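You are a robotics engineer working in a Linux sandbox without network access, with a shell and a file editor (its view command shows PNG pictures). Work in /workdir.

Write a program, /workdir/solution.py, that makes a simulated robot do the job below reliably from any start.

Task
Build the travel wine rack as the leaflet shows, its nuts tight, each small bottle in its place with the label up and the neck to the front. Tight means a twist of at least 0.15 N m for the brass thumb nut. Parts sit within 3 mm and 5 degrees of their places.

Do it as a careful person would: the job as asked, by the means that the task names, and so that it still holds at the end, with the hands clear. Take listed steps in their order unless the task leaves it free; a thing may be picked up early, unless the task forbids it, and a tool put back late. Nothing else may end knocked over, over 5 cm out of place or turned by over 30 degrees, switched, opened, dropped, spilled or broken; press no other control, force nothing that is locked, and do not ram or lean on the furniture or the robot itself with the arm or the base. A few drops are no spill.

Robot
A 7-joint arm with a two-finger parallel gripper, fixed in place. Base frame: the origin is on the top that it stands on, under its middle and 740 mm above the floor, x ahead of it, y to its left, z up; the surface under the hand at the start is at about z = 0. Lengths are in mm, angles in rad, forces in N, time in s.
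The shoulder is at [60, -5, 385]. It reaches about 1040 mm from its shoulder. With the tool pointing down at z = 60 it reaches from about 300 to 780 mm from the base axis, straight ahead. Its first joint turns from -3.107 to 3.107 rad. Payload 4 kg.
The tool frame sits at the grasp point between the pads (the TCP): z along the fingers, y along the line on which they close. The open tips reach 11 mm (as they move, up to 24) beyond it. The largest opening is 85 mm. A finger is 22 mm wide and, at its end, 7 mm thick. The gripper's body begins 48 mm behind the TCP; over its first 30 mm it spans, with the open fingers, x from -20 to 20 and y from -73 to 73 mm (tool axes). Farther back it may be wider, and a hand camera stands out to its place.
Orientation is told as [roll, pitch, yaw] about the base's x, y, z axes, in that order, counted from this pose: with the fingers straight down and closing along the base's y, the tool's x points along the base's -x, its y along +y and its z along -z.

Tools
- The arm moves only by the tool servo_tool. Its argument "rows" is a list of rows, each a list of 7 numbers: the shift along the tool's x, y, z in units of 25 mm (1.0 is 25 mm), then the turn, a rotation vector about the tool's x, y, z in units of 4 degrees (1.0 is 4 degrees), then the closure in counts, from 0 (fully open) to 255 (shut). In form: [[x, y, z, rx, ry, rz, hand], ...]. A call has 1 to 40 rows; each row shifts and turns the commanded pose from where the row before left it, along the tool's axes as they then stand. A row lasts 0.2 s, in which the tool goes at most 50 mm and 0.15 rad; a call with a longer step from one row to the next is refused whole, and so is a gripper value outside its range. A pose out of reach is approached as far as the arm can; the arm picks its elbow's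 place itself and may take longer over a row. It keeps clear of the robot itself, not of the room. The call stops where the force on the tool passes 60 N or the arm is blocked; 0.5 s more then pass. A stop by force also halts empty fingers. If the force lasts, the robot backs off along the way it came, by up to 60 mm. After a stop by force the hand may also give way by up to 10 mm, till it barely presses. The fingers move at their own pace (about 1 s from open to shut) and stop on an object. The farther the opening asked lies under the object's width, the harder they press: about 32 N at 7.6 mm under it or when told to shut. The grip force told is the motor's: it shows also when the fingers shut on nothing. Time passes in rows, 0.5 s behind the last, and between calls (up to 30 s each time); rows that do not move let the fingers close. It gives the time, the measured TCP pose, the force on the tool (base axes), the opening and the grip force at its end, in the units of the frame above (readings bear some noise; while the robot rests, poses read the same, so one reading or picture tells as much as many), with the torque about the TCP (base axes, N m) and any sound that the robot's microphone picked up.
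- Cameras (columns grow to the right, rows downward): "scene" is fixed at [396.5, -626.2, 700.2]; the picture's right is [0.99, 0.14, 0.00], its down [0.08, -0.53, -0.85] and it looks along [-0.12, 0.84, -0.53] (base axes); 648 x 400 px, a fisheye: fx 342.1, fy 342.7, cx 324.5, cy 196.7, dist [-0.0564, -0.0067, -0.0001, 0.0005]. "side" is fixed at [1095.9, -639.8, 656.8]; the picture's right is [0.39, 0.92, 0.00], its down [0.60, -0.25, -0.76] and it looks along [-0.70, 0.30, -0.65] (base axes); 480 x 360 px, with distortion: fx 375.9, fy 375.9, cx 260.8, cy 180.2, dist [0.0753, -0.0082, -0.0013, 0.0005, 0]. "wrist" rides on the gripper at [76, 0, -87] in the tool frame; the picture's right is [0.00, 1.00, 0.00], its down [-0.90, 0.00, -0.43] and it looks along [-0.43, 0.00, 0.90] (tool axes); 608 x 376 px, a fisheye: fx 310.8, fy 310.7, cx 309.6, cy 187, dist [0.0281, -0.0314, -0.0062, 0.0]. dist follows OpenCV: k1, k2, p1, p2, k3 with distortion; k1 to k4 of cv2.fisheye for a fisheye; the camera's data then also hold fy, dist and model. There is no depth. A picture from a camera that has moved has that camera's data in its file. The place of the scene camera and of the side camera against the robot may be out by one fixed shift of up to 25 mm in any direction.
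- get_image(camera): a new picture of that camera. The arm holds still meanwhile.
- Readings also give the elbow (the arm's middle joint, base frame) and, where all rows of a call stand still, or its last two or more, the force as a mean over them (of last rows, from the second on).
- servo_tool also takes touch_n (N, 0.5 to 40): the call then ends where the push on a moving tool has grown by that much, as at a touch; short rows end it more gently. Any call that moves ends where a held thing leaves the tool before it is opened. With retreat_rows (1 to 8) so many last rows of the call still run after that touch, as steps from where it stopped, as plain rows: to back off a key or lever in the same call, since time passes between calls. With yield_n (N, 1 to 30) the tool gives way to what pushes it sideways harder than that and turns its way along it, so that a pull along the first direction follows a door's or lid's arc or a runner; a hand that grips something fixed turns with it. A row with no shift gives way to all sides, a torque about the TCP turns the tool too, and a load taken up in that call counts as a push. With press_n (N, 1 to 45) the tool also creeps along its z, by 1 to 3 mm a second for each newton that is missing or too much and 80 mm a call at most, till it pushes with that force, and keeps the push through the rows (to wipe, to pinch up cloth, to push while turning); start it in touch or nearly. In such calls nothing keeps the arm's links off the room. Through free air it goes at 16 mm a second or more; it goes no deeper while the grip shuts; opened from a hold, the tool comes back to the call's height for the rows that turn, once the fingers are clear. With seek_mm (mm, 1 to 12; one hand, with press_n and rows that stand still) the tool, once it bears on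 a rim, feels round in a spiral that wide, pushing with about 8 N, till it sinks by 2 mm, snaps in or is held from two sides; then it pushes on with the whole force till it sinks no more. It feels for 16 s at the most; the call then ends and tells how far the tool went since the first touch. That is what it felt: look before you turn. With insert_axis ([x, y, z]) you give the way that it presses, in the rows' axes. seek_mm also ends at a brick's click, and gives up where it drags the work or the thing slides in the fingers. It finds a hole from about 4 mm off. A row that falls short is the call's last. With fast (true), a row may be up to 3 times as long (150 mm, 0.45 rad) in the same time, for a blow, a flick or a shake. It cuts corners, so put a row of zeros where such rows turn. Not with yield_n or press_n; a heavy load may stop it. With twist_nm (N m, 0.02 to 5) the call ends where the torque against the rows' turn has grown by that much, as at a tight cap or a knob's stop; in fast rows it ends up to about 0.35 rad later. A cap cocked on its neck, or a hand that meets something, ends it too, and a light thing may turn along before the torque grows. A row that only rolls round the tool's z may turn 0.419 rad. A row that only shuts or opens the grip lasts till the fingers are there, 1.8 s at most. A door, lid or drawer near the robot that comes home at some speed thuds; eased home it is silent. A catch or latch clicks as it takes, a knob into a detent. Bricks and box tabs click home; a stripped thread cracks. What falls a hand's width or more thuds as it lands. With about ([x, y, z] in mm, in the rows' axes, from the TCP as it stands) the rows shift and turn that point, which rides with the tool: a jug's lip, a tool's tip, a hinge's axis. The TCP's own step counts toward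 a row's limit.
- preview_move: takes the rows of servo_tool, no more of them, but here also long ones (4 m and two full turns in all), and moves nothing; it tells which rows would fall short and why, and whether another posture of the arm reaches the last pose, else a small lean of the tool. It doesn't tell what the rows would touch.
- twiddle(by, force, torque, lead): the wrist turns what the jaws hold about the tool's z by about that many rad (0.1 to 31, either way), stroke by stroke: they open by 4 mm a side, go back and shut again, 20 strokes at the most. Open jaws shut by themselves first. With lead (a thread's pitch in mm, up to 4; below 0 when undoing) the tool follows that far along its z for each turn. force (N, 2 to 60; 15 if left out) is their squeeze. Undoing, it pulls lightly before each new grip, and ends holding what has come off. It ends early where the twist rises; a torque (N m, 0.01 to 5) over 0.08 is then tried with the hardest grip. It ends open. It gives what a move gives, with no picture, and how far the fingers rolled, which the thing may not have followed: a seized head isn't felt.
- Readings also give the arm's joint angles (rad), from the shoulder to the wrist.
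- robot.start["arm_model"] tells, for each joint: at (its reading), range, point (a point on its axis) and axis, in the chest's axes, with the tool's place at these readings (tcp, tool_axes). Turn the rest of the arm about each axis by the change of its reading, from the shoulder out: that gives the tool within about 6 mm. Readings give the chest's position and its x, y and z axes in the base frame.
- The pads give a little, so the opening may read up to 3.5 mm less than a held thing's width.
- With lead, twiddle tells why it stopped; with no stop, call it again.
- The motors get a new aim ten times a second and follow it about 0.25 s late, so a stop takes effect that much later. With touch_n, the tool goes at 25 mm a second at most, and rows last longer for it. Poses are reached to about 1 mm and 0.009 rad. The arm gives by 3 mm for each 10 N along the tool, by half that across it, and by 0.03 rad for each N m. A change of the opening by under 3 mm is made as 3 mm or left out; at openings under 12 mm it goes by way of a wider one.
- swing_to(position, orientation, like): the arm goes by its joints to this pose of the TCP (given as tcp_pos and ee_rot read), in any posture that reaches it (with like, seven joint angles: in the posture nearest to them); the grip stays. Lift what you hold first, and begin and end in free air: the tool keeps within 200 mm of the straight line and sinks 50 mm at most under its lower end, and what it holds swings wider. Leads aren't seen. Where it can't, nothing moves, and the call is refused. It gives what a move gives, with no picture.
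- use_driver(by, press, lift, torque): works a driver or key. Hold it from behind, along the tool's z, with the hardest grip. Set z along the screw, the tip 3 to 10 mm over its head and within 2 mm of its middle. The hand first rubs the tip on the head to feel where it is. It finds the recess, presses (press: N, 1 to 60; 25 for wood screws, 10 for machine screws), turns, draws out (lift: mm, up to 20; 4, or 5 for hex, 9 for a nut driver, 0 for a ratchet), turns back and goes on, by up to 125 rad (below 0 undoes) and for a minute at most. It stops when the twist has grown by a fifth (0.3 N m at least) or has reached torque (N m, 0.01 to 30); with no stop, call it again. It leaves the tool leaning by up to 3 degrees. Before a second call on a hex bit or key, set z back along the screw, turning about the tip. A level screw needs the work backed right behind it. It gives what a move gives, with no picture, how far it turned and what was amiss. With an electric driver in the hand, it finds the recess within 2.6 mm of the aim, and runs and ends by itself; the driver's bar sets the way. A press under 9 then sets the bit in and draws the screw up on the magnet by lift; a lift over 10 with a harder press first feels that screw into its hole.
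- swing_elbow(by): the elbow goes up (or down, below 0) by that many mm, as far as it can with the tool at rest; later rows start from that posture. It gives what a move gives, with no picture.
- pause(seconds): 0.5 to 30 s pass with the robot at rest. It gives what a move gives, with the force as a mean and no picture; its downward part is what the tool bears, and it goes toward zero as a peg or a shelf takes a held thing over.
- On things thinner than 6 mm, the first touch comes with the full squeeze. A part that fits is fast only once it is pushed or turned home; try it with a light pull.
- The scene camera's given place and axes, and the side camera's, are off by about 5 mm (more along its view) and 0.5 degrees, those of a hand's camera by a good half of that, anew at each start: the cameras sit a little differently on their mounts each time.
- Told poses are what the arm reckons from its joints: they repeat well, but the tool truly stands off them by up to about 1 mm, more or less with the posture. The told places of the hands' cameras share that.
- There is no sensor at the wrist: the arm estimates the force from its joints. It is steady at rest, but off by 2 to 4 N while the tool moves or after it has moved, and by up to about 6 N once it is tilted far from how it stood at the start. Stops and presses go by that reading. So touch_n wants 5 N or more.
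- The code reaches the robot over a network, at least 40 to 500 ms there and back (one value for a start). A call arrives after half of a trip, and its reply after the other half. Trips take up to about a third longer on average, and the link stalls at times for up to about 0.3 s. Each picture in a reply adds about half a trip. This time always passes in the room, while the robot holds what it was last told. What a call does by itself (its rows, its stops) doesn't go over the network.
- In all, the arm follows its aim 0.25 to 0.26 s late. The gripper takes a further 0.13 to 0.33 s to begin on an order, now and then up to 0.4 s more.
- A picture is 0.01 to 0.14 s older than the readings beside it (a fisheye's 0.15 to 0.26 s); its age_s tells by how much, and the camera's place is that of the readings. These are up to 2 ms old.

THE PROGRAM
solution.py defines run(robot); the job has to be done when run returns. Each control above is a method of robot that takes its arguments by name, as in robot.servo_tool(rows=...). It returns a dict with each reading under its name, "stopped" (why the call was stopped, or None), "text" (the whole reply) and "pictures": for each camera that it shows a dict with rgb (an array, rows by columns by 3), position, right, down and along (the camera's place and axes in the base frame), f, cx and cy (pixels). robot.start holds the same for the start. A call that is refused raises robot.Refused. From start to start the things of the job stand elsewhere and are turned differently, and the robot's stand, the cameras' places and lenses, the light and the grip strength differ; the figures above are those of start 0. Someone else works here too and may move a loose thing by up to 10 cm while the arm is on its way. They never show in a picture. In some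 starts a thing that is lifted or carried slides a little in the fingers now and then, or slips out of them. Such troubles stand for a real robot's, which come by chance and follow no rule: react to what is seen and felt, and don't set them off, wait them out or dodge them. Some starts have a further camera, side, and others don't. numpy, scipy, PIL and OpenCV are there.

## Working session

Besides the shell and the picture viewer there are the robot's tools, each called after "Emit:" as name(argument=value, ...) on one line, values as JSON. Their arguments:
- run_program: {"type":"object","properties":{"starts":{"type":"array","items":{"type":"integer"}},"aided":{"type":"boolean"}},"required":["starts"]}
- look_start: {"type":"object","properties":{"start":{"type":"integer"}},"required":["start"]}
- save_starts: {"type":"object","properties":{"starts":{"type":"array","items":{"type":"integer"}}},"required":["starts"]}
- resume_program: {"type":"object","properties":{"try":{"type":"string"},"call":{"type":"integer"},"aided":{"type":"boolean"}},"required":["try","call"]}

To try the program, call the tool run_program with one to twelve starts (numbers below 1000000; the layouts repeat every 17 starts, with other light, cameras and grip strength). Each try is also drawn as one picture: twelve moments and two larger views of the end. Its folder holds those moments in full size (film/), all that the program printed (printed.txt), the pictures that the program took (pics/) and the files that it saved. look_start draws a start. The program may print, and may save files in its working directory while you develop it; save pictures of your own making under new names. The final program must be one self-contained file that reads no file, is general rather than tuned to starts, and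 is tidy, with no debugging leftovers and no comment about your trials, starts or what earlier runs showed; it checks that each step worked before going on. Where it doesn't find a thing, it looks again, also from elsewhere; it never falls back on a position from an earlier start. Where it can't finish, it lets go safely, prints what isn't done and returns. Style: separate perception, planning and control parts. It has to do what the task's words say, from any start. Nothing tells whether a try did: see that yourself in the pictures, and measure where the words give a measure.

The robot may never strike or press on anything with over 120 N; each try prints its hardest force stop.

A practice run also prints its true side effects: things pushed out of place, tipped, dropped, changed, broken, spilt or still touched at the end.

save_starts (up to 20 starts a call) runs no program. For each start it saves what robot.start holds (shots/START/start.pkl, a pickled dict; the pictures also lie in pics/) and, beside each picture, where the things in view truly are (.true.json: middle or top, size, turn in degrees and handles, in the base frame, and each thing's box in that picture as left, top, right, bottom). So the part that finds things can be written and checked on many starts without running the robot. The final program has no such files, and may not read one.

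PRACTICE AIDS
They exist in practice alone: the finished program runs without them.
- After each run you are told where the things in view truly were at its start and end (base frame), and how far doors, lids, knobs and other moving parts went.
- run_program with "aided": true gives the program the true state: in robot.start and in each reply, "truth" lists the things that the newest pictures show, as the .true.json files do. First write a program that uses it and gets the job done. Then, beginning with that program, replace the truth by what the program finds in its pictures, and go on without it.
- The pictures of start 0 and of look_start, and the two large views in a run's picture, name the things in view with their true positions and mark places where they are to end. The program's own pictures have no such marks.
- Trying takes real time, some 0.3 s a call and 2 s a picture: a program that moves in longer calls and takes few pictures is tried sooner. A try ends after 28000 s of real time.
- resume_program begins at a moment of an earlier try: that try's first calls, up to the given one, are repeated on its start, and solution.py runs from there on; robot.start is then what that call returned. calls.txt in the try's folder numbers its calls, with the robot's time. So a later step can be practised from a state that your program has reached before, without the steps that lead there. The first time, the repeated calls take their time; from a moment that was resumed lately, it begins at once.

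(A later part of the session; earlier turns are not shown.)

```bash
cd /workdir; cat src/a_head.py src/b_cam.py src/c_shapes.py
```

```text
"""Builds the travel wine rack: rails, bottles, spacers, rails, nuts, bottles.

The file has five parts: what is known of the parts and the hand, perception,
planning, control, and the job itself.  Lengths are in mm, angles in rad.
"""
from contextlib import suppress
from functools import lru_cache
from heapq import heappop, heappush
from itertools import groupby, product, takewhile

import cv2
import numpy as np
from scipy import ndimage
from scipy.spatial import ConvexHull
from scipy.spatial.transform import Rotation

# =============================================================================
# Knowledge: the kit, the leaflet and the hand
# =============================================================================
# The rack's frame: origin on the table under the slab's middle, x to the right
# and y to the back as seen from the front, which bears the brass strip.
SLAB = np.array([270.0, 150.0, 16.0])
ROD_X, ROD_Y, ROD_R, ROD_TOP = 118.0, 40.0, 3.0, 136.0
STRIP_HALF = 65.0

# A rail's frame: origin under its middle, x along it.
RAIL = np.array([260.0, 16.0, 30.0])
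HOLE_R = 3.3
CRADLE_PITCH, CRADLE_R, CRADLE_DEPTH = 68.0, 25.0, 12.0

# Spacers and nuts have their origin under their middle.
SPACER_R, SPACER_H, BORE_R = 7.3, 52.0, 3.7
NUT_R, NUT_H, NUT_WALL = 10.5, 22.0, 12.0
THREAD_PITCH = 1.0

# A bottle's frame: origin in its middle, x to the neck, z through the label.
BOTTLE_R, BOTTLE_HALF, CAP_R = 24.5, 95.0, 12.6
LABEL_X, LABEL_ARC = (-65.0, 10.0), 1.17
SHOULDER_X, CAP_X = 24.0, 55.0
BOTTLE_BALANCE = -20.0

# The leaflet: the heights of the tiers, and the bottles from left to right.
LOWER_Z = SLAB[2]
SPACER_Z = LOWER_Z + RAIL[2]
UPPER_Z = SPACER_Z + SPACER_H
NUT_Z = UPPER_Z + RAIL[2]
LOWER_ROW, UPPER_ROW = ("red", "white", "blue"), ("yellow", "green", "purple")
BOTTLE_Y, BOTTLE_OVER_RAIL = -37.0, RAIL[2] - CRADLE_DEPTH + BOTTLE_R

TRAY_Z, RIM_Z = 5.0, 12.0

TOOL_DOWN = np.diag([-1.0, 1.0, -1.0])
UP = np.array([0.0, 0.0, 1.0])


class Trouble(Exception):
    """A step that could not be done."""


class Mishap(Trouble):
    """Something went wrong that another try may put right."""


def turn(vector):
    return Rotation.from_rotvec(vector).as_matrix()


def unit(vector):
    return vector / np.linalg.norm(vector)


def wrap(angle, period=2 * np.pi):
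    return (angle + period / 2) % period - period / 2


class Pose:
    """A rigid placement.  Called on points, it carries them to the outer frame."""

    def __init__(self, p=(0, 0, 0), R=np.eye(3)):
        self.p, self.R = np.array(p, float), np.array(R, float)

    @staticmethod
    def flat(x, y, z, yaw=0.0):
        return Pose([x, y, z], turn([0, 0, yaw]))

    def __call__(self, points):
        return np.asarray(points, float) @ self.R.T + self.p

    def __matmul__(self, other):
        return Pose(self(other.p), self.R @ other.R)

    @property
    def inverse(self):
        return Pose(-self.R.T @ self.p, self.R.T)

    @property
    def yaw(self):
        return np.arctan2(self.R[1, 0], self.R[0, 0])

    def shifted(self, by):
        return Pose(self.p + by, self.R)

    def nudged(self, step):
        """This pose, shifted and turned along its own axes."""
        return self @ Pose(step[:3], turn(step[3:6]))

    def step_to(self, other):
        rel = self.inverse @ other
        return np.concatenate([rel.p, Rotation.from_matrix(rel.R).as_rotvec()])


def box(xs, ys, zs):
    return np.array([[x, y, z] for x in xs for y in ys for z in zs], float)


def spokes(first, last, count):
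    angles = np.linspace(first, last, count)
    return np.column_stack([np.cos(angles), np.sin(angles), np.zeros(count)])


def turned(*rings):
    """The corners of a body of revolution round z, from (radius, z) pairs."""
    return np.vstack([radius * spokes(0, 2 * np.pi, 17)[1:] + z * UP for radius, z in rings])


class Solid:
    """A convex body, given by its corners."""

    def __init__(self, corners):
        self.corners = corners
        faces = np.unique(ConvexHull(corners).equations.round(5), axis=0)
        self.normals, self.levels = faces[:, :3], faces[:, 3]

    def distance(self, points):
        return (self.normals @ points.T + self.levels[:, None]).max(0)

    def skin(self, spacing):
        """Points all over its surface."""
        grid = box(*(np.linspace(low, high, int((high - low) / spacing) + 2)
                     for low, high in zip(self.corners.min(0), self.corners.max(0))))
        heights = grid @ self.normals.T + self.levels
        onto = grid - heights.max(1)[:, None] * self.normals[heights.argmax(1)]
        return onto[np.abs(heights.max(1)) < spacing / 2]

    def crosses(self, start, ends, margin):
        """Which of the lines from start to these ends come within the margin."""
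        rate = (ends - start) @ self.normals.T + 1e-9
        share = (margin - self.normals @ start - self.levels) / rate
        return np.where(rate < 0, share, 0).max(1) < np.where(rate > 0, share, 1).min(1)


def tip_reach(opening):
    """How far the fingertips reach beyond the TCP at this opening."""
    return np.sqrt(57.3 ** 2 - (opening / 2 - 5.6) ** 2) - 32.9


def finger_hulls(opening):
    """The fingers and their knuckles as convex point sets in the tool frame."""
    half, tip = opening / 2, tip_reach(opening)
    hulls = []
    for side in (-1, 1):
        hulls.append(np.vstack([box((-11, 11), (side * half, side * (half + 7.5)), (tip, tip - 38)),
                                box((-8, 8), (side * (half + 13.7),), (tip - 9, tip - 38))]))
        hulls.append(np.vstack([box((-14, 14), (side * half, side * (half + 14)), (tip - 38,)),
                                box((-12, 12), (side * (half + 31),), (tip - 46,)),
                                box((-20, 20), (side * 8, side * 66), (-80,))]))
    return hulls


def body_hulls():
    """The gripper's body and wrist, the camera, and the two boxes beside it."""
    return [turned((36, -70), (46, -100), (46, -280)), box((62, 98), (-14, 14), (-80, -135)),
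            box((30, 80), (-48, 48), (-135, -190)), box((-65, -35), (-20, 20), (-95, -145))]


@lru_cache(None)
def hand_solids(opening):
    """The room that the hand takes up on the last of its way in, in the tool frame."""
    return [Solid(np.vstack([hull, hull - 30 * UP])) for hull in finger_hulls(opening) + body_hulls()]

# =============================================================================
# Perception: pictures
# =============================================================================
def told_camera(picture):
    u, _, vt = np.linalg.svd(np.array([picture[k] for k in ("right", "down", "along")], float).T)
    return Pose(picture["position"], u @ vt)


class View:
    """One picture of the wrist camera, with the tool's pose when it was taken
    and the camera's mount, which is its pose in the tool frame."""

    def __init__(self, picture, tool, opening, mount):
        self.rgb = np.ascontiguousarray(picture["rgb"][..., :3])
        self.focal = np.array([picture["f"], picture.get("fy", picture["f"])], float)
        self.centre = np.array([picture["cx"], picture["cy"]], float)
        self.dist = np.array(picture.get("dist", [0, 0, 0, 0]), float)
        self.tool, self.opening = tool, opening
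        self.remount(mount)
        r, g, b = np.moveaxis(self.rgb.astype(np.float32), 2, 0)
        self.channels = np.dstack([(r + 2 * g + b) / 4, r - g, (r + g) / 2 - b])
        self.free = self._lens_mask() & ~self.covered([tool(h) for h in finger_hulls(opening)], 4)

    def remount(self, mount):
        self.mount, self.camera = mount, self.tool @ mount

    def _stretch(self, angle):
        return 1 + sum(k * angle ** (2 * i + 2) for i, k in enumerate(self.dist))

    def project(self, points):
        q = (np.asarray(points, float) - self.camera.p) @ self.camera.R
        radius = np.maximum(np.hypot(q[..., 0], q[..., 1]), 1e-9)
        angle = np.minimum(np.arctan2(radius, q[..., 2]), 1.3)
        return self.centre + self.focal * q[..., :2] * (angle * self._stretch(angle) / radius)[..., None]

    def rays(self, pixels):
        q = (np.asarray(pixels, float) - self.centre) / self.focal
        radius = np.maximum(np.hypot(q[..., 0], q[..., 1]), 1e-9)
        angle = radius
        for _ in range(8):
            angle = radius / self._stretch(angle)
        local = np.concatenate([q * (np.sin(angle) / radius)[..., None], np.cos(angle)[..., None]], -1)
        return local @ self.camera.R.T

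    def on_level(self, pixels, z):
        rays = self.rays(pixels)
        return self.camera.p + rays * ((z - self.camera.p[2]) / rays[..., 2])[..., None]

    def _lens_mask(self):
        rows, cols = np.indices(self.rgb.shape[:2])
        mask = np.hypot(cols - self.centre[0], rows - self.centre[1]) < 0.98 * self.focal[0]
        mask[:3] = mask[-3:] = False
        mask[:, :3] = mask[:, -3:] = False
        return mask

    def covered(self, hulls, margin=2):
        """The pixels behind which these convex point sets stand."""
        mask = np.zeros(self.rgb.shape[:2], np.uint8)
        for hull in hulls:
            pixels = self.project(hull).astype(np.float32)
            cv2.fillConvexPoly(mask, np.round(cv2.convexHull(pixels)).astype(np.int32), 1)
        return cv2.dilate(mask, np.ones((2 * margin + 1,) * 2, np.uint8)) > 0

    def sample(self, image, pixels):
        flat = pixels.reshape(-1, pixels.shape[-2], 2).astype(np.float32)
        values = cv2.remap(image, flat[..., 0], flat[..., 1], cv2.INTER_LINEAR, borderMode=cv2.BORDER_REPLICATE)
        return values.reshape(pixels.shape[:-1] + image.shape[2:])

    @staticmethod
    def inside(mask, pixels):
        col, row = np.moveaxis(np.round(pixels).astype(int), -1, 0)
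        within = (col >= 0) & (col < mask.shape[1]) & (row >= 0) & (row < mask.shape[0])
        return within & mask[np.clip(row, 0, mask.shape[0] - 1), np.clip(col, 0, mask.shape[1] - 1)]


# =============================================================================
# Perception: the outlines that the parts show to an eye, in their own frames
# =============================================================================
ROD_FEET = box((-ROD_X, ROD_X), (-ROD_Y, ROD_Y), (0,))
LYING = Pose(R=[[0, 0, 1], [0, -1, 0], [1, 0, 0]])


class Edge:
    """A curve of a part.  `out` points away from the part, where it is a border."""

    def __init__(self, points, out=None, weight=1.0, tag=""):
        self.points, self.weight, self.tag = np.asarray(points, float), weight, tag
        self.out = np.zeros_like(self.points) + (0 if out is None else out)


def line(a, b, spacing=2.0):
    count = max(3, int(np.linalg.norm(np.subtract(b, a)) / spacing))
    return np.linspace(a, b, count)


def grazing(eye, radius):
    """The bearing of an eye from the z axis, and half the arc it sees of a cylinder."""
    return np.arctan2(eye[1], eye[0]), np.arccos(min(1.0, radius / max(np.hypot(eye[0], eye[1]), 1e-6)))


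def flanks(eye, radius, low, high, spacing=1.5, **how):
    """The two side lines of a cylinder round the z axis."""
    bearing, half = grazing(eye, radius)
    if half < 0.5:
        return []
    return [Edge(line(low * UP, high * UP, spacing) + radius * out, out, **how)
            for out in spokes(bearing - half, bearing + half, 2)]


def rim(radius, z, first=0.0, last=2 * np.pi, border=1.0, spacing=1.2, **how):
    out = spokes(first, last, max(5, int(radius * (last - first) / spacing)))
    return Edge(radius * out + z * UP, border * out, **how)


def near_rim(eye, radius, z, share=0.85, **how):
    bearing, half = grazing(eye, radius)
    return [rim(radius, z, bearing - share * half, bearing + share * half, **how)] if half > 0.5 else []


def placed(edges, pose):
    return [Edge(pose(e.points), e.out @ pose.R.T, e.weight, e.tag) for e in edges]


def rod_edges(eye, low=SLAB[2] + 3, spacing=2.0):
    bearing, _ = grazing(eye, ROD_R)
    tip = rim(ROD_R - 0.3, ROD_TOP - 0.3, bearing + 1.8, bearing + 2 * np.pi - 1.8, spacing=0.8, tag="tip")
    return flanks(eye, ROD_R, low, ROD_TOP - 1, spacing, tag="rod") + [tip]


def stub_edges(eye):
    """What stands out of an upper rail of a rod."""
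    return rod_edges(eye, NUT_Z + 0.5, 0.8) + near_rim(eye, HOLE_R, NUT_Z, spacing=0.8, tag="hole")


def base_edges(eye):
    x, y, z = SLAB * [0.5, 0.5, 1]
    edges = []
    for s in (-1, 1):
        edges.append(Edge(line([4 - x, s * y, z], [x - 4, s * y, z], 3), [0, s, 0], tag="slab"))
        edges.append(Edge(line([s * x, 4 - y, z], [s * x, y - 4, z], 3), [s, 0, 0], tag="slab"))
    for foot in ROD_FEET:
        edges += placed(rod_edges(eye - foot), Pose(foot))
    return edges


def rail_top(x):
    """The height of a rail's top along it."""
    across = np.abs(x - CRADLE_PITCH * np.clip(np.round(x / CRADLE_PITCH), -1, 1))
    hollow = np.sqrt(np.maximum(CRADLE_R ** 2 - across ** 2, 0)) - CRADLE_R + CRADLE_DEPTH
    return RAIL[2] - np.maximum(hollow, 0)


def rail_edges(eye):
    x, y, z = RAIL * [0.5, 0.5, 1]
    xs = np.linspace(2 - x, x - 2, 130)
    lip = np.sqrt(CRADLE_R ** 2 - (CRADLE_R - CRADLE_DEPTH) ** 2)
    top_seen = eye[2] - z > 0.25 * abs(eye[1])
    edges = []
    for s in (-1, 1):
        top = np.column_stack([xs, np.full(len(xs), s * y), rail_top(xs)])
        if s * eye[1] > y + 0.05 * eye[2]:
            edges.append(Edge(top, weight=0.5, tag="ridge") if top_seen else Edge(top, UP, tag="ridge"))
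            edges.append(Edge(line([2 - x, s * y, 0], [x - 2, s * y, 0]), -UP, 0.5, "foot"))
            if not top_seen:
                edges += [Edge(line([end, s * y, 2], [end, s * y, z - 2], 1), [end, 0, 0], tag="end") for end in (-x, x)]
        elif top_seen:
            edges.append(Edge(top, [0, s, 0], tag="top"))
        if top_seen:
            if s * eye[0] < x:
                edges.append(Edge(line([s * x, 1.5 - y, z], [s * x, y - 1.5, z], 1.5), [s, 0, 0], tag="end"))
            edges += placed([rim(HOLE_R, z, border=0, weight=1.5, tag="hole")], Pose([s * ROD_X, 0, 0]))
            for middle in (-CRADLE_PITCH, 0, CRADLE_PITCH):
                at = middle + s * lip
                edges.append(Edge(line([at, 1.5 - y, z], [at, y - 1.5, z], 1.5), tag="lip"))
    return edges


def tube_end(eye, radius, bore, z, facing):
    """An end of a tube round the z axis, which faces up (1) or down (-1)."""
    bearing, half = grazing(eye, radius)
    if facing * (eye[2] - z) < 0.2 * np.hypot(eye[0], eye[1]):
        return [Edge(edge.points, facing * UP, 0.8, "foot") for edge in near_rim(eye, radius, z)]
    return [rim(radius, z, bearing + half, bearing + 2 * np.pi - half, tag="top"),
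            rim(bore, z, border=0, weight=0.4, tag="bore")]


def spacer_edges(eye):
    return (flanks(eye, SPACER_R, 1.5, SPACER_H - 1.5, tag="flank")
            + tube_end(eye, SPACER_R, BORE_R, 0.2, -1) + tube_end(eye, SPACER_R, BORE_R, SPACER_H - 0.2, 1))


def nut_edges(eye):
    edges = flanks(eye, NUT_R, 1.5, NUT_WALL - 1, 1.2, tag="flank") + tube_end(eye, NUT_R, HOLE_R, 0.3, -1)
    radii = np.array([NUT_R, NUT_R, NUT_H - NUT_WALL])
    sight = (eye - NUT_WALL * UP) / radii
    distance = np.linalg.norm(sight)
    side = unit(np.cross(sight, UP + 1e-6))
    over = np.cross(side, sight / distance)
    arc = spokes(-0.05, np.pi + 0.05, 28)
    out = arc[:, :1] * side + arc[:, 1:2] * over
    dome = sight / distance ** 2 + out * np.sqrt(1 - distance ** -2)
    return edges + [Edge(dome * radii + NUT_WALL * UP, out, tag="dome")]


def bottle_edges(eye):
    """Worked out with the bottle stood on its foot, its label towards x."""
    eye = LYING.inverse(eye)
    bearing, half = grazing(eye, BOTTLE_R)
    edges = flanks(eye, BOTTLE_R, 4 - BOTTLE_HALF, SHOULDER_X, 3, weight=0.5, tag="body")
    edges += flanks(eye, CAP_R, CAP_X + 2, BOTTLE_HALF - 2, 2, tag="cap")
    edges += near_rim(eye, CAP_R, CAP_X, 0.7, border=0, tag="collar")
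    edges += near_rim(eye, CAP_R, BOTTLE_HALF, 0.7, border=0, tag="crown")
    edges += near_rim(eye, BOTTLE_R - 0.5, -BOTTLE_HALF, 0.7, border=0, weight=0.4, spacing=2, tag="heel")
    first, last = max(0.08 - LABEL_ARC, bearing - 0.85 * half), min(LABEL_ARC - 0.08, bearing + 0.85 * half)
    if last > first + 0.2:
        edges += [rim(BOTTLE_R, at, first, last, 0, 1.5, tag="label%d" % i) for i, at in enumerate(LABEL_X)]
    for side in (-LABEL_ARC, LABEL_ARC):
        if abs(wrap(side - bearing)) < 0.8 * half:
            seam = line((LABEL_X[0] + 2) * UP, (LABEL_X[1] - 2) * UP, 3)
            edges.append(Edge(seam + BOTTLE_R * spokes(side, side, 1), tag="seam"))
    return placed(edges, LYING)


def rail_hulls():
    x, y, z = RAIL * [0.5, 0.5, 1]
    hulls = [box((-x, x), (-y, y), (0, z - CRADLE_DEPTH))]
    for low, high in ((-x, -89), (-47, -21), (21, 47), (89, x)):
        hulls.append(np.vstack([box((low, high), (-y, y), (z,)),
                                box((max(low - 13, -x), min(high + 13, x)), (-y, y), (z - CRADLE_DEPTH,))]))
    return hulls


class Kind:
    """A kind of part: its outline, its bulk, the height of its origin over what it
    rests on, and the angle by which it turns as its ends shift by a millimetre."""

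    def __init__(self, name, outline, hulls, rest=0.0, round_=False):
        self.name, self.outline, self.rest = name, outline, rest
        self.upright, self.inside = self, Pose()
        self.solids = [Solid(hull) for hull in hulls]
        self.corners = np.vstack(hulls)
        self.swing = 0.0 if round_ else 1 / self.corners[:, 0].max()
        self.cores = np.array([hull.mean(0) for hull in hulls])
        self.skin = np.vstack([solid.skin(5.0) for solid in self.solids])
        self.bounds = Solid(box(*zip(self.corners.min(0), self.corners.max(0))))

    def toppled(self, turning, rest):
        """The same thing on its side, with the origin in its middle and x along it."""
        inside = Pose(R=turning) @ Pose(-self.bounds.corners.mean(0))
        kind = Kind("fallen " + self.name, lambda eye: placed(self.outline(inside.inverse(eye)), inside),
                    [inside(solid.corners) for solid in self.solids], rest)
        kind.upright, kind.inside = self, inside
        return kind


BASE = Kind("base", base_edges, [box((-SLAB[0] / 2, SLAB[0] / 2), (-SLAB[1] / 2, SLAB[1] / 2), (0, SLAB[2]))]
            + [turned((ROD_R, SLAB[2]), (ROD_R, ROD_TOP)) + foot for foot in ROD_FEET])
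RAILS = Kind("rail", rail_edges, rail_hulls())
SPACERS = Kind("spacer", spacer_edges, [turned((SPACER_R, 0), (SPACER_R, SPACER_H))], round_=True)
NUTS = Kind("nut", nut_edges, [turned((NUT_R, 0), (NUT_R, NUT_WALL + 2), (4, NUT_H))], round_=True)
BOTTLES = Kind("bottle", bottle_edges,
               [LYING(turned((BOTTLE_R, -BOTTLE_HALF), (BOTTLE_R, SHOULDER_X), (21, 37), (CAP_R, 48))),
                LYING(turned((CAP_R, 48), (CAP_R, BOTTLE_HALF)))], BOTTLE_R)
ROUND = (SPACERS, NUTS)
FALLEN = {RAILS: RAILS.toppled(turn([-np.pi / 2, 0, 0]), RAIL[1] / 2),
          SPACERS: SPACERS.toppled(LYING.R, SPACER_R), NUTS: NUTS.toppled(LYING.R, NUT_R)}


class Part:
    """One thing on the bench."""

    def __init__(self, kind, pose, colour=None, views=()):
        self.kind, self.pose, self.colour, self.views = kind, pose, colour, views
        self.fitted, self.slack = False, kind is NUTS

    def __str__(self):
        return " ".join(filter(None, (self.colour, self.kind.name)))

    @property
    def fallen(self):
        return self.kind is not self.kind.upright

    def overlaps(self, other):
        return min(a.clearance(b.pose(b.kind.cores)) for a, b in ((self, other), (other, self))) < 3

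    def clearance(self, points, enough=15.0):
        """How near these points come to the part, up to `enough`."""
        local = self.pose.inverse(points)
        local = local[self.kind.bounds.distance(local) < enough]
        return min(solid.distance(local).min(initial=enough) for solid in self.kind.solids)

    def hides(self, eye, points):
        """Which of these points the part hides from an eye."""
        sight = points - eye
        ends = self.pose.inverse(points - 4 * sight / np.linalg.norm(sight, axis=1, keepdims=True))
        eye = self.pose.inverse(eye)
        hidden = self.kind.bounds.crosses(eye, ends, 1.0)
        if hidden.any():
            hidden[hidden] = np.any([solid.crosses(eye, ends[hidden], 1.0) for solid in self.kind.solids], 0)
        return hidden
```

```bash
cd /workdir; cat src/d_fit.py src/f_find.py src/g_scene.py
```

```text
# =============================================================================
# Perception: fitting an outline to pictures
# =============================================================================
PROFILE_STEP = 0.5


class Probes:
    """Edge strength across a part's predicted outline in one picture."""

    def __init__(self, view, edges, pose, reach, in_the_way=()):
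        self.offsets = np.arange(-reach, reach + 0.01, PROFILE_STEP)
        across = np.arange(-reach - 0.5, reach + 0.51, PROFILE_STEP)
        parts = []
        every = pose(np.vstack([edge.points for edge in edges]))
        hidden = sum((other.hides(view.camera.p, every) for other in in_the_way), np.zeros(len(every))) > 0
        for edge, unseen in zip(edges, np.split(hidden, np.cumsum([len(edge.points) for edge in edges]))):
            world = pose(edge.points)
            pixels = view.project(world)
            along = np.gradient(pixels, axis=0)
            length = np.maximum(np.linalg.norm(along, axis=1), 1e-6)
            normal = along[:, ::-1] * [1, -1] / length[:, None]
            seen = ~unseen & view.inside(view.free, pixels + 2 * normal) & view.inside(view.free, pixels - 2 * normal)
            if seen.sum() < 3:
                continue
            profile = view.sample(view.channels, pixels[:, None] + across[:, None] * normal[:, None])
            slope = ndimage.uniform_filter1d(profile[:, 2:] - profile[:, :-2], 3, axis=0, mode="nearest")
            outward = np.sign(((view.project(world + 0.1 * edge.out @ pose.R.T) - pixels) * normal).sum(1))
            weight = edge.weight * np.minimum(length / 2, 1)
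            columns = (edge.points, pixels, normal, outward, weight, np.linalg.norm(slope, axis=2),
                       np.full(len(pixels), edge.tag))
            parts.append([column[seen] for column in columns])
        self.count = sum(len(part[0]) for part in parts)
        if not self.count:
            return
        (self.points, self.pixels, self.normal, self.outward, self.weight, self.strength,
         self.tags) = (np.concatenate(column) for column in zip(*parts))
        sizes = np.array([1e-2] * 3 + [1e-4] * 3)
        self.slopes = np.column_stack([
            ((view.project(pose.nudged(step)(self.points)) - self.pixels) * self.normal).sum(1) / size
            for step, size in zip(np.diag(sizes), sizes)] + [self.outward])
        seen = view.camera.inverse @ pose
        shifts = self.slopes[:, :3] @ seen.R.T
        turns = self.slopes[:, 3:6] @ seen.R.T + np.cross(seen.p, shifts)
        self.slopes = np.hstack([self.slopes, -shifts, -turns])

    def support(self, steps):
        """How well the picture bears out the outline after each of these steps."""
        index = np.round((steps @ self.slopes[:, :6].T - self.offsets[0]) / PROFILE_STEP).astype(int)
        level = self.strength / (self.strength + 8.0)
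        level = np.pad(level - level.mean(1, keepdims=True), ((0, 0), (1, 1)))
        return level[np.arange(self.count), np.clip(index + 1, 0, level.shape[1] - 1)] @ self.weight

    def peaks(self, spread):
        """The offset and the strength of the likeliest edge on each probe."""
        s = self.strength
        is_peak = (s[:, 1:-1] >= s[:, :-2]) & (s[:, 1:-1] > s[:, 2:])
        merit = is_peak * s[:, 1:-1] * np.exp(-0.5 * (self.offsets[1:-1] / spread) ** 2)
        best, rows = merit.argmax(1) + 1, np.arange(self.count)
        a, b, c = s[rows, best - 1], s[rows, best], s[rows, best + 1]
        fine = np.clip(0.5 * (a - c) / np.minimum(a - 2 * b + c, -1e-6), -0.5, 0.5)
        return self.offsets[best] + PROFILE_STEP * fine, b * (merit.max(1) > 0)


class Fit:
    """A pose, the share of the outline that was found there, and in how many views."""

    def __init__(self, pose, quality=0.0, views=0, doubt=np.full(6, np.inf), shares=None):
        self.pose, self.quality, self.views, self.doubt, self.shares = pose, quality, views, doubt, shares or {}


def fit_outline(shape, views, pose, slack, search=None, in_the_way=(), mount_slack=np.zeros(6)):
    """Fits a part's pose to the edges in some pictures.

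    shape(eye) gives its outline, `slack` how far each of its six coordinates is
    trusted, and `search` how far to try each of them first.  The outline may look
    a little too wide or too narrow all round.  With `mount_slack`, the camera's
    mount is fitted too, and the views take the new one.
    """
    def probe(at, reach):
        found = [Probes(view, shape(at.inverse(view.camera.p)), at, reach, in_the_way) for view in views]
        return [probes for probes in found if probes.count]

    if search is not None:
        pose = search_outline(probe, pose, np.asarray(search, float))
    prior, prior_mount, bloom = pose, views[0].mount, 0.0
    firmness = 1 / np.maximum(np.hstack([slack, 0.5, mount_slack]), 1e-6) ** 2
    for spread in (9.0, 7.0, 5.0, 3.0) * bool(np.any(mount_slack)) + (2.0, 1.5, 1.2, 1.0, 1.0):
        probes = probe(pose, max(4.0, 2 * spread))
        if not probes:
            return Fit(pose)
        offset, strength = np.concatenate([p.peaks(spread + 0.5) for p in probes], axis=1)
        slopes = np.concatenate([p.slopes for p in probes])
        weight = np.concatenate([p.weight for p in probes])
        home = np.hstack([pose.step_to(prior), 0, views[0].mount.step_to(prior_mount)])
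        step = bloom * np.eye(13)[6]
        for _ in range(4):
            miss = offset - slopes @ step
            trust = weight * strength ** 2 / (strength ** 2 + 36) / (1 + (2 * miss / spread) ** 2) ** 2
            normal = (slopes.T * trust) @ slopes + np.diag(firmness)
            step = np.linalg.solve(normal, (slopes.T * trust) @ offset + firmness * home)
        pose, bloom = pose.nudged(step), step[6]
        if np.any(mount_slack):
            for view in views:
                view.remount(view.mount.nudged(step[7:]))
    found = (np.abs(miss) < 0.9) & (strength > 3)
    tags = np.concatenate([p.tags for p in probes])
    shares = {tag: found[tags == tag].mean() for tag in set(tags)}
    return Fit(pose, found @ weight / max(weight.sum(), 15), len(probes), np.sqrt(np.diag(np.linalg.inv(normal)))[:6], shares)


def search_outline(probe, pose, search):
    """The best of a grid of poses round a guess, coarsely and then finely."""
    for _ in range(2):
        probes = probe(pose, 1.0)
        if not probes:
            break
        rates = np.percentile(np.abs(np.concatenate([p.slopes[:, :6] for p in probes])), 90, axis=0)
        spans = search * rates
        grain = max(1.0, (np.prod(2 * spans[spans > 0.5] + 1) / 4000) ** (1 / max(1, (spans > 0.5).sum())))
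        counts = np.round(spans / grain).astype(int)
        axes = [np.linspace(-s, s, 2 * n + 1) if n else [0.0] for s, n in zip(search, counts)]
        steps = np.stack(np.meshgrid(*axes), -1).reshape(-1, 6)
        support = 0
        for p in probe(pose, np.ceil(min(45, np.linalg.norm(spans) + 3))):
            p.strength = ndimage.maximum_filter1d(p.strength, 2 * int(grain - 0.01) + 1, axis=1)
            support = support + p.support(steps)
        pose = pose.nudged(steps[np.argmax(support)])
        search = np.minimum(search, (grain + 1.5) / np.maximum(rates, 1e-6))
    return pose


# =============================================================================
# Perception: finding parts
# =============================================================================
# A colour's tint is (log red/green, log green/blue).
TINTS = {"red": (0.65, -0.10), "blue": (-0.26, -0.45), "green": (-0.48, 0.24),
         "yellow": (0.05, 0.40), "purple": (0.30, -0.50), "brass": (0.11, 0.38), "walnut": (0.21, 0.10)}


def likeness(view, colour):
    """How much each pixel has of a colour, from 0 to about 1."""
    red, green, blue = np.moveaxis(np.log(view.rgb + np.float32(12)), 2, 0)
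    tint, light = red - green + 1j * (green - blue), (red + green + blue) / 3
    if colour == "walnut":
        return 0.5 * (5.3 - np.maximum(light, 4.7)) - np.abs(tint - complex(*TINTS[colour])).astype(np.float32)
    if colour == "white":
        return np.clip((light - 4.9) / 0.5 - np.abs(tint) / 0.2, 0, 1)
    tint = tint / complex(*TINTS[colour])
    return np.clip(1.6 * (tint.real - 1.5 * np.abs(tint.imag)), 0, 1).astype(np.float32)


class Ground:
    """A square grid on the bench, on which several pictures are laid together."""

    def __init__(self, views, centre, half, grain):
        self.views, self.grain, self.rim = views, grain, int(170 / grain)
        steps = grain * np.arange(-int(half / grain) - self.rim, int(half / grain) + self.rim + 1)
        self.xy = np.dstack(np.meshgrid(centre[0] + steps, centre[1] + steps))
        self.size = len(steps) - 2 * self.rim
        self.layout = lru_cache(None)(self._layout)

    def _layout(self, view, z):
        points = np.dstack([self.xy, np.full(self.xy.shape[:2], z)])
        pixels, sight = view.project(points), view.camera.p - points
        seen = ndimage.minimum_filter(view.inside(view.free, pixels), 3)
        return pixels, seen * np.maximum(sight[..., 2] / np.linalg.norm(sight, axis=2) - 0.35, 0) ** 2

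    def mean(self, z, layer):
        """The mean of layer(view, pixels) over the pictures that see a cell of this level."""
        total, weights = 0.0, 1e-6
        for view in self.views:
            pixels, weight = self.layout(view, z)
            total, weights = total + layer(view, pixels) * weight, weights + weight
        return total / weights

    def colour(self, z, colour, blur):
        field = self.mean(z, lambda view, pixels: view.sample(likeness(view, colour), pixels))
        return ndimage.gaussian_filter(field.astype(np.float32), blur / self.grain)

    def edges(self, z):
        """Edges on this level as complex numbers, with twice the angle of their normal."""
        def oriented(view, pixels):
            flat = cv2.GaussianBlur(view.sample(view.channels, pixels), (0, 0), 0.7)
            slope = (np.gradient(flat, axis=1) + 1j * np.gradient(flat, axis=0)) ** 2
            return slope.sum(2) / (np.abs(slope).sum(2) + 6.0 ** 2)
        field = self.mean(z, oriented).astype(np.complex64)
        return ndimage.gaussian_filter(field, 0.8) - ndimage.gaussian_filter(field, 5.0)

    def at(self, field, yaw, xs, ys):
        """For a part turned like this on each cell, the field at some of its points."""
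        cells = np.round(Pose.flat(0, 0, 0, yaw)(box(xs, ys, (0,))) / self.grain).astype(int) + self.rim
        stack = np.stack([field[row:row + self.size, col:col + self.size] for col, row, _ in cells])
        return stack.reshape(len(xs), len(ys), self.size, self.size)

    def best(self, score, yaws, count):
        """The poses at which score(yaw) peaks, the best first."""
        top, turn_at = np.full((self.size,) * 2, -np.inf), np.zeros((self.size,) * 2)
        for yaw in yaws:
            value = score(yaw)
            turn_at[value > top] = yaw
            top = np.maximum(top, value)
        cells = np.argwhere((top >= ndimage.maximum_filter(top, int(24 / self.grain) | 1)) & (top > 0.05))
        cells = sorted(map(tuple, cells), key=lambda cell: -top[cell])[:count]
        return [(top[cell], Pose.flat(*self.xy[self.rim + cell[0], self.rim + cell[1]], 0, turn_at[cell])) for cell in cells]

    def slabs(self, count):
        field, (x, y) = self.edges(SLAB[2]), SLAB[:2] / 2

        def score(yaw):
            long = self.at(field, yaw, np.linspace(10 - x, x - 10, 9), (-y, y)).mean((0, 1))
            short = self.at(field, yaw, (-x, x), np.linspace(10 - y, y - 10, 5)).mean((0, 1))
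            return ((short - long) * np.exp(-2j * yaw)).real / 2
        return self.best(score, np.arange(0, np.pi, 0.03), count)

    def rails(self, count):
        field = self.colour(TRAY_Z + 17, "walnut", 2)

        def score(yaw):
            bar = self.at(field, yaw, np.linspace(-124, 124, 9), (-26, -19, -4, 4, 19, 26))
            middle = bar[:, 2:4].min(1)
            sides = middle - np.maximum(bar[:, :2].min(1), bar[:, 4:].min(1))
            ends = middle[[0, -1]] - self.at(field, yaw, (-142, 142), (0,))[:, 0]
            return np.tanh(np.vstack([sides, ends]) / 0.15).mean(0)
        return self.best(score, np.arange(0, np.pi, 0.035), count)

    def bottles(self, colour, count):
        field = self.colour(TRAY_Z + BOTTLE_R + 10, colour, 3)

        def score(yaw):
            cap = self.at(field, yaw, (62, 88), (0,)).mean((0, 1))
            label = self.at(field, yaw, (-58, -28, 3), (-15, 15)).mean((0, 1))
            glass = self.at(field, yaw, (-76, 20, 32), (-12, 12)).mean((0, 1))
            return (cap + label + 2 * np.minimum(cap, label)) / 4 - glass
        return self.best(score, np.arange(0, 2 * np.pi, 0.07), count)

    def brass(self, heights, count):
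        field = sum(self.colour(TRAY_Z + z, "brass", 3) for z in heights) / len(heights)
        ring = np.mean([self.at(field, yaw, (-20, 20), (0,)).mean((0, 1)) for yaw in np.arange(4) * np.pi / 4], 0)
        return self.best(lambda yaw: self.at(field, yaw, (0,), (0,))[0, 0] - ring, [0.0], count)

    def standing(self, kind, colour):
        """Poses at which a part of this kind may rest the right way up."""
        if kind is BOTTLES:
            guesses = self.bottles(colour, 2)
        elif kind is RAILS:
            guesses = [(score, pose @ Pose([0, aside, 0])) for score, pose in self.rails(8) for aside in (0, -12, 12)]
        else:
            guesses = self.brass((11,) if kind is NUTS else (11, 42), 14)
        return [pose.shifted((TRAY_Z - 1.5 + kind.rest) * UP) for score, pose in guesses if score > 0.35]

    def fallen(self, kind):
        """Poses at which a part of this kind may lie on its side, or lean on something."""
        if kind is NUTS:
            return [pose @ Pose.flat(0, 0, 0, yaw) @ tilted(degrees, 17) for score, pose in self.brass((11,), 6) if score > 0.6
                    for yaw in np.arange(8) * np.pi / 4 for degrees in (-30, 0, 30, 60)]
        colour, within, around, stances = FALLS[kind]
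        level = lru_cache(None)(lambda z: self.colour(z, colour, 2))
        yaws = np.arange(0, 2 * np.pi, 4 / np.abs(within).max())

        def mean(points, yaw):
            return sum(self.at(level(6 * round(z / 6)), yaw, (x,), (y,))[0, 0] for x, y, z in points) / len(points)
        return [pose @ stance for stance in stances
                for _, pose in self.best(lambda yaw: mean(stance(within), yaw) - mean(stance(around), yaw), yaws, 6)]


def tilted(degrees, z, about=1):
    return Pose(z * UP, turn(-np.radians(degrees) * np.eye(3)[about]))


def levelled(pose):
    """This pose, rolled about its x axis till its y axis is level."""
    along = pose.R[:, 0]
    side = unit(np.cross(UP, along))
    return Pose(pose.p, np.column_stack([along, side, np.cross(along, side)]))


# For long parts that have fallen: their colour, points in them, points round them, and how they may lie.
FALLS = {SPACERS: ("brass", box(np.linspace(-21, 21, 5), (-3, 3), (0,)),
                   np.vstack([box((-18, 0, 18), (-14, 14), (0,)), box((-34, 34), (-3, 3), (0,))]),
                   [tilted(0, 10), tilted(15, 17), tilted(35, 26), tilted(60, 34)]),
         RAILS: ("walnut", np.vstack([box((-120, -102, -34, 34, 102, 120), (-9, 9), (6,)), box((-68, 0, 68), (-9,), (6,))]),
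                 np.vstack([box((-110, -34, 34, 110), (-26,), (0,)), box((-68, 0, 68), (9, 13), (6,)),
                            box((-140, 140), (0,), (0,))]),
                 [tilted(0, 13, 0), tilted(-25, 22, 0), tilted(-50, 24, 0)])}


def strip_evidence(view, base):
    """How plainly the long side that faces this view shows both ends of the strip."""
    side = np.sign(base.inverse(view.camera.p)[1])
    xs = np.outer((-1, 1), STRIP_HALF + np.array([-9, -7, -5, -3, 3, 5, 7, 9])).ravel()
    pixels = view.project(base(box(xs, (side * SLAB[1] / 2,), np.arange(0, SLAB[2]))))
    if not view.inside(view.free, pixels).all():
        return np.nan
    face = view.sample(np.log(view.rgb + np.float32(12)), pixels).reshape(2, 2, 4, -1).mean(2)
    steps = face[:, 0] - face[:, 1]
    return np.sqrt(max(np.mean(steps[0] * steps[1]), 0.0))


# =============================================================================
# Perception: what is where
# =============================================================================
BASE_SLACK = np.array([3.0, 3.0, 0.5, 1e-3, 1e-3, 0.02])
MOUNT_SLACK = np.array([4.0, 4.0, 6.0, 0.008, 0.008, 0.008])
HOLD_SLACK = {RAILS: [2.0, 0.6, 1.0, 0.003, 0.02, 0.006], BOTTLES: [2.0, 0.5, 1.0, 0.0, 0.02, 0.006],
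              SPACERS: [0.0, 0.5, 2.0, 0.004, 0.01, 0.0], NUTS: [0.0, 0.5, 2.0, 0.0, 0.0, 0.0],
              FALLEN[RAILS]: [2.0, 1.0, 1.0, 0.1, 0.02, 0.02], FALLEN[SPACERS]: [2.0, 1.0, 1.0, 0.0, 0.05, 0.05],
              FALLEN[NUTS]: [1.0, 1.0, 1.0, 0.0, 0.05, 0.1]}
FALL_SEARCH = {RAILS: [8, 5, 4, 0.15, 0, 0.03], SPACERS: [5, 4, 5, 0, 0.2, 0.12], NUTS: [5, 5, 3, 0, 0.2, 0.3]}
IN_SIGHT = 0.5
SURE = {BASE: 0.75, RAILS: 0.8, BOTTLES: 0.62, SPACERS: 0.72, NUTS: 0.72,
        FALLEN[RAILS]: 0.66, FALLEN[SPACERS]: 0.66, FALLEN[NUTS]: 0.74}
FALL_DOUBT = 0.06
STANDING = (BOTTLES, RAILS, SPACERS, NUTS)
KIT = [(BOTTLES, colour) for colour in LOWER_ROW + UPPER_ROW] + 4 * [(RAILS, None), (SPACERS, None), (NUTS, None)]


class Scene:
    """What the robot believes to be on the bench and in its hand.  The beds are where
    bottles lay at first, the lanes where rails did, the snags where a grasp failed."""

    def __init__(self):
        self.base, self.parts, self.bench = None, [], None
        self.beds, self.lanes, self.snags = [], [], []
        self.held, self.hold = None, None

    def others(self, *but):
        return [part for part in self.parts + [self.base] if part is not None and part not in but]

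    def loose(self, kind):
        return [part for part in self.parts if part.kind is kind and not part.fitted]

    def missing(self):
        wanted = list(KIT)
        for part in self.parts:
            wanted.remove((part.kind.upright, part.colour))
        return wanted

    def fit(self, part, views, slack, search=None):
        if self.held:
            self.held.pose = views[-1].tool @ self.hold
        return fit_outline(part.kind.outline, views, part.pose, slack, search, self.others(part))

    def move_base(self, pose):
        shift = pose @ self.base.pose.inverse
        for part in self.parts:
            if part.fitted:
                part.pose = shift @ part.pose
        self.base.pose = pose

    def calibrate(self, views, pose):
        """Fits the base and the camera's mount together to views from all sides."""
        fit = fit_outline(base_edges, views, pose, [8, 8, 0.3, 0.001, 0.001, 0.05], mount_slack=MOUNT_SLACK)
        if fit.quality > SURE[BASE]:
            self.base = Part(BASE, fit.pose)
        return fit.quality > SURE[BASE]

    def find_base(self, views, centre):
        mount = views[0].mount
        for _, pose in Ground(views, centre, 600, 4.0).slabs(3):
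            if self.calibrate(views, pose):
                return True
            for view in views:
                view.remount(mount)
        return False

    def find_base_again(self, views):
        before = self.base.pose
        guesses = [Pose.flat(*pose.p, before.yaw + wrap(pose.yaw - before.yaw, np.pi))
                   for _, pose in Ground(views, before.p, 130, 2.5).slabs(5)]
        for guess in [before] + [pose for pose in guesses if abs(wrap(pose.yaw - before.yaw)) < 1.0]:
            self.move_base(guess)
            fit = self.fit(self.base, views, BASE_SLACK, [10, 10, 0, 0, 0, 0.05])
            if fit.quality > SURE[BASE]:
                self.move_base(fit.pose)
                return True
        self.move_base(before)
        return False

    def rod_offset(self, view, place):
        """How far the stub of the rod at a place is seen from where the base has it."""
        foot = self.base.pose @ Pose([place.p[0], place.p[1], 0])
        fit = fit_outline(stub_edges, [view], foot, [3, 3, 0, 0, 0, 0], [4, 4, 0, 0, 0, 0], [self.held])
        return foot.inverse(fit.pose.p) * (fit.quality > IN_SIGHT)

    def inspect(self, parts, views):
        """Checks fitted parts.  Those that sit awry count as loose, those not seen as missing."""
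        for part in parts:
            slack = [3, 3, 1.5, 0.1 * (part.kind is BOTTLES), 0.003, 0.02 * (part.kind not in ROUND)]
            fit = self.fit(part, views, slack, [4, 4, 0, 0, 0, 0])
            error = np.abs(part.pose.step_to(fit.pose))
            if fit.quality < IN_SIGHT:
                self.parts.remove(part)
            elif part.kind is BOTTLES and (np.hypot(*error[:2]) > 2.3 or error[3:].max() > np.radians(4.5)):
                part.pose, part.fitted = Pose([*fit.pose.p[:2], part.pose.p[2]], fit.pose.R), False

    def find_parts(self, views, centre, half, kinds):
        """Adds those of the missing parts of these kinds that the views show round a place."""
        ground = Ground(views, centre, half, max(2.0, half / 160))
        for kind, colour in dict.fromkeys(self.missing()):
            guesses = [Part(kind, pose, colour, views) for pose in ground.standing(kind, colour)] if kind in kinds else []
            if FALLEN.get(kind) in kinds:
                guesses += [Part(FALLEN[kind], pose, colour, views) for pose in ground.fallen(kind)]
            rated = [(self._try_guess(part), part) for part in guesses if not self._crowded(part)]
            for quality, part in sorted(rated, key=lambda pair: -pair[0]):
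                if quality > SURE[part.kind] and (kind, colour) in self.missing() and not self._crowded(part):
                    self.parts.append(part)

    def _crowded(self, part):
        return any(part.overlaps(other) for other in self.others(self.held))

    def _try_guess(self, part):
        """Fits a part that may be there to its views, and tells how well that went."""
        kind = part.kind
        if part.fallen:
            search = np.array(FALL_SEARCH[kind.upright])
            fit = self.fit(part, part.views, 1.5 * search + [0, 0, 0, 0, 0.02, 0.05], search)
            part.pose = levelled(fit.pose) if kind.upright in ROUND else fit.pose
            return (fit.quality - FALL_DOUBT) * (fit.views > 1 and part.pose(kind.corners)[:, 2].min() > -3)
        search = [6, 6, 0, 0, 0, 0] if kind in ROUND else [10, 6, 0, 0, 0, 0.08 if kind is BOTTLES else 0.04]
        fit = self.fit(part, part.views, [6, 6, 3, 1e-4, 1e-4, 0 if kind in ROUND else 0.06], search)
        part.pose = fit.pose
        part.pose.p[2] = kind.rest + (TRAY_Z if fit.pose.p[2] - kind.rest > TRAY_Z / 2 else 0.0)
        return fit.quality * (fit.views > 1 or kind not in ROUND)


def clutter(part):
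    """Gives a function that rates a tool pose by the edges, such as a tray's rim,
    that lie where its fingertips would come down beside a nut."""
    tips = box(np.arange(-12, 13, 3), np.outer((-1, 1), NUT_R + np.arange(6, 19, 2)).ravel(), (0,))
    yaws = np.arange(12) * np.pi / 12
    found = [[1e-4] for _ in yaws]
    for view in part.views if part.kind is NUTS else ():
        slope = np.hypot(*np.gradient(np.log(view.channels[..., 0] + 12)))
        for yaw, values in zip(yaws, found):
            points = Pose.flat(*(part.pose.p + 4 * UP), yaw)(tips)
            pixels = view.project(points)
            values.extend(view.sample(slope, pixels)[view.inside(view.free, pixels) & ~part.hides(view.camera.p, points)])
    levels = np.array([np.sqrt(np.mean(np.square(values))) for values in found])
    return lambda tool: 0.5 * np.interp(lean_and_yaw(tool)[1], yaws, levels / levels.min() - 1, period=np.pi)
```

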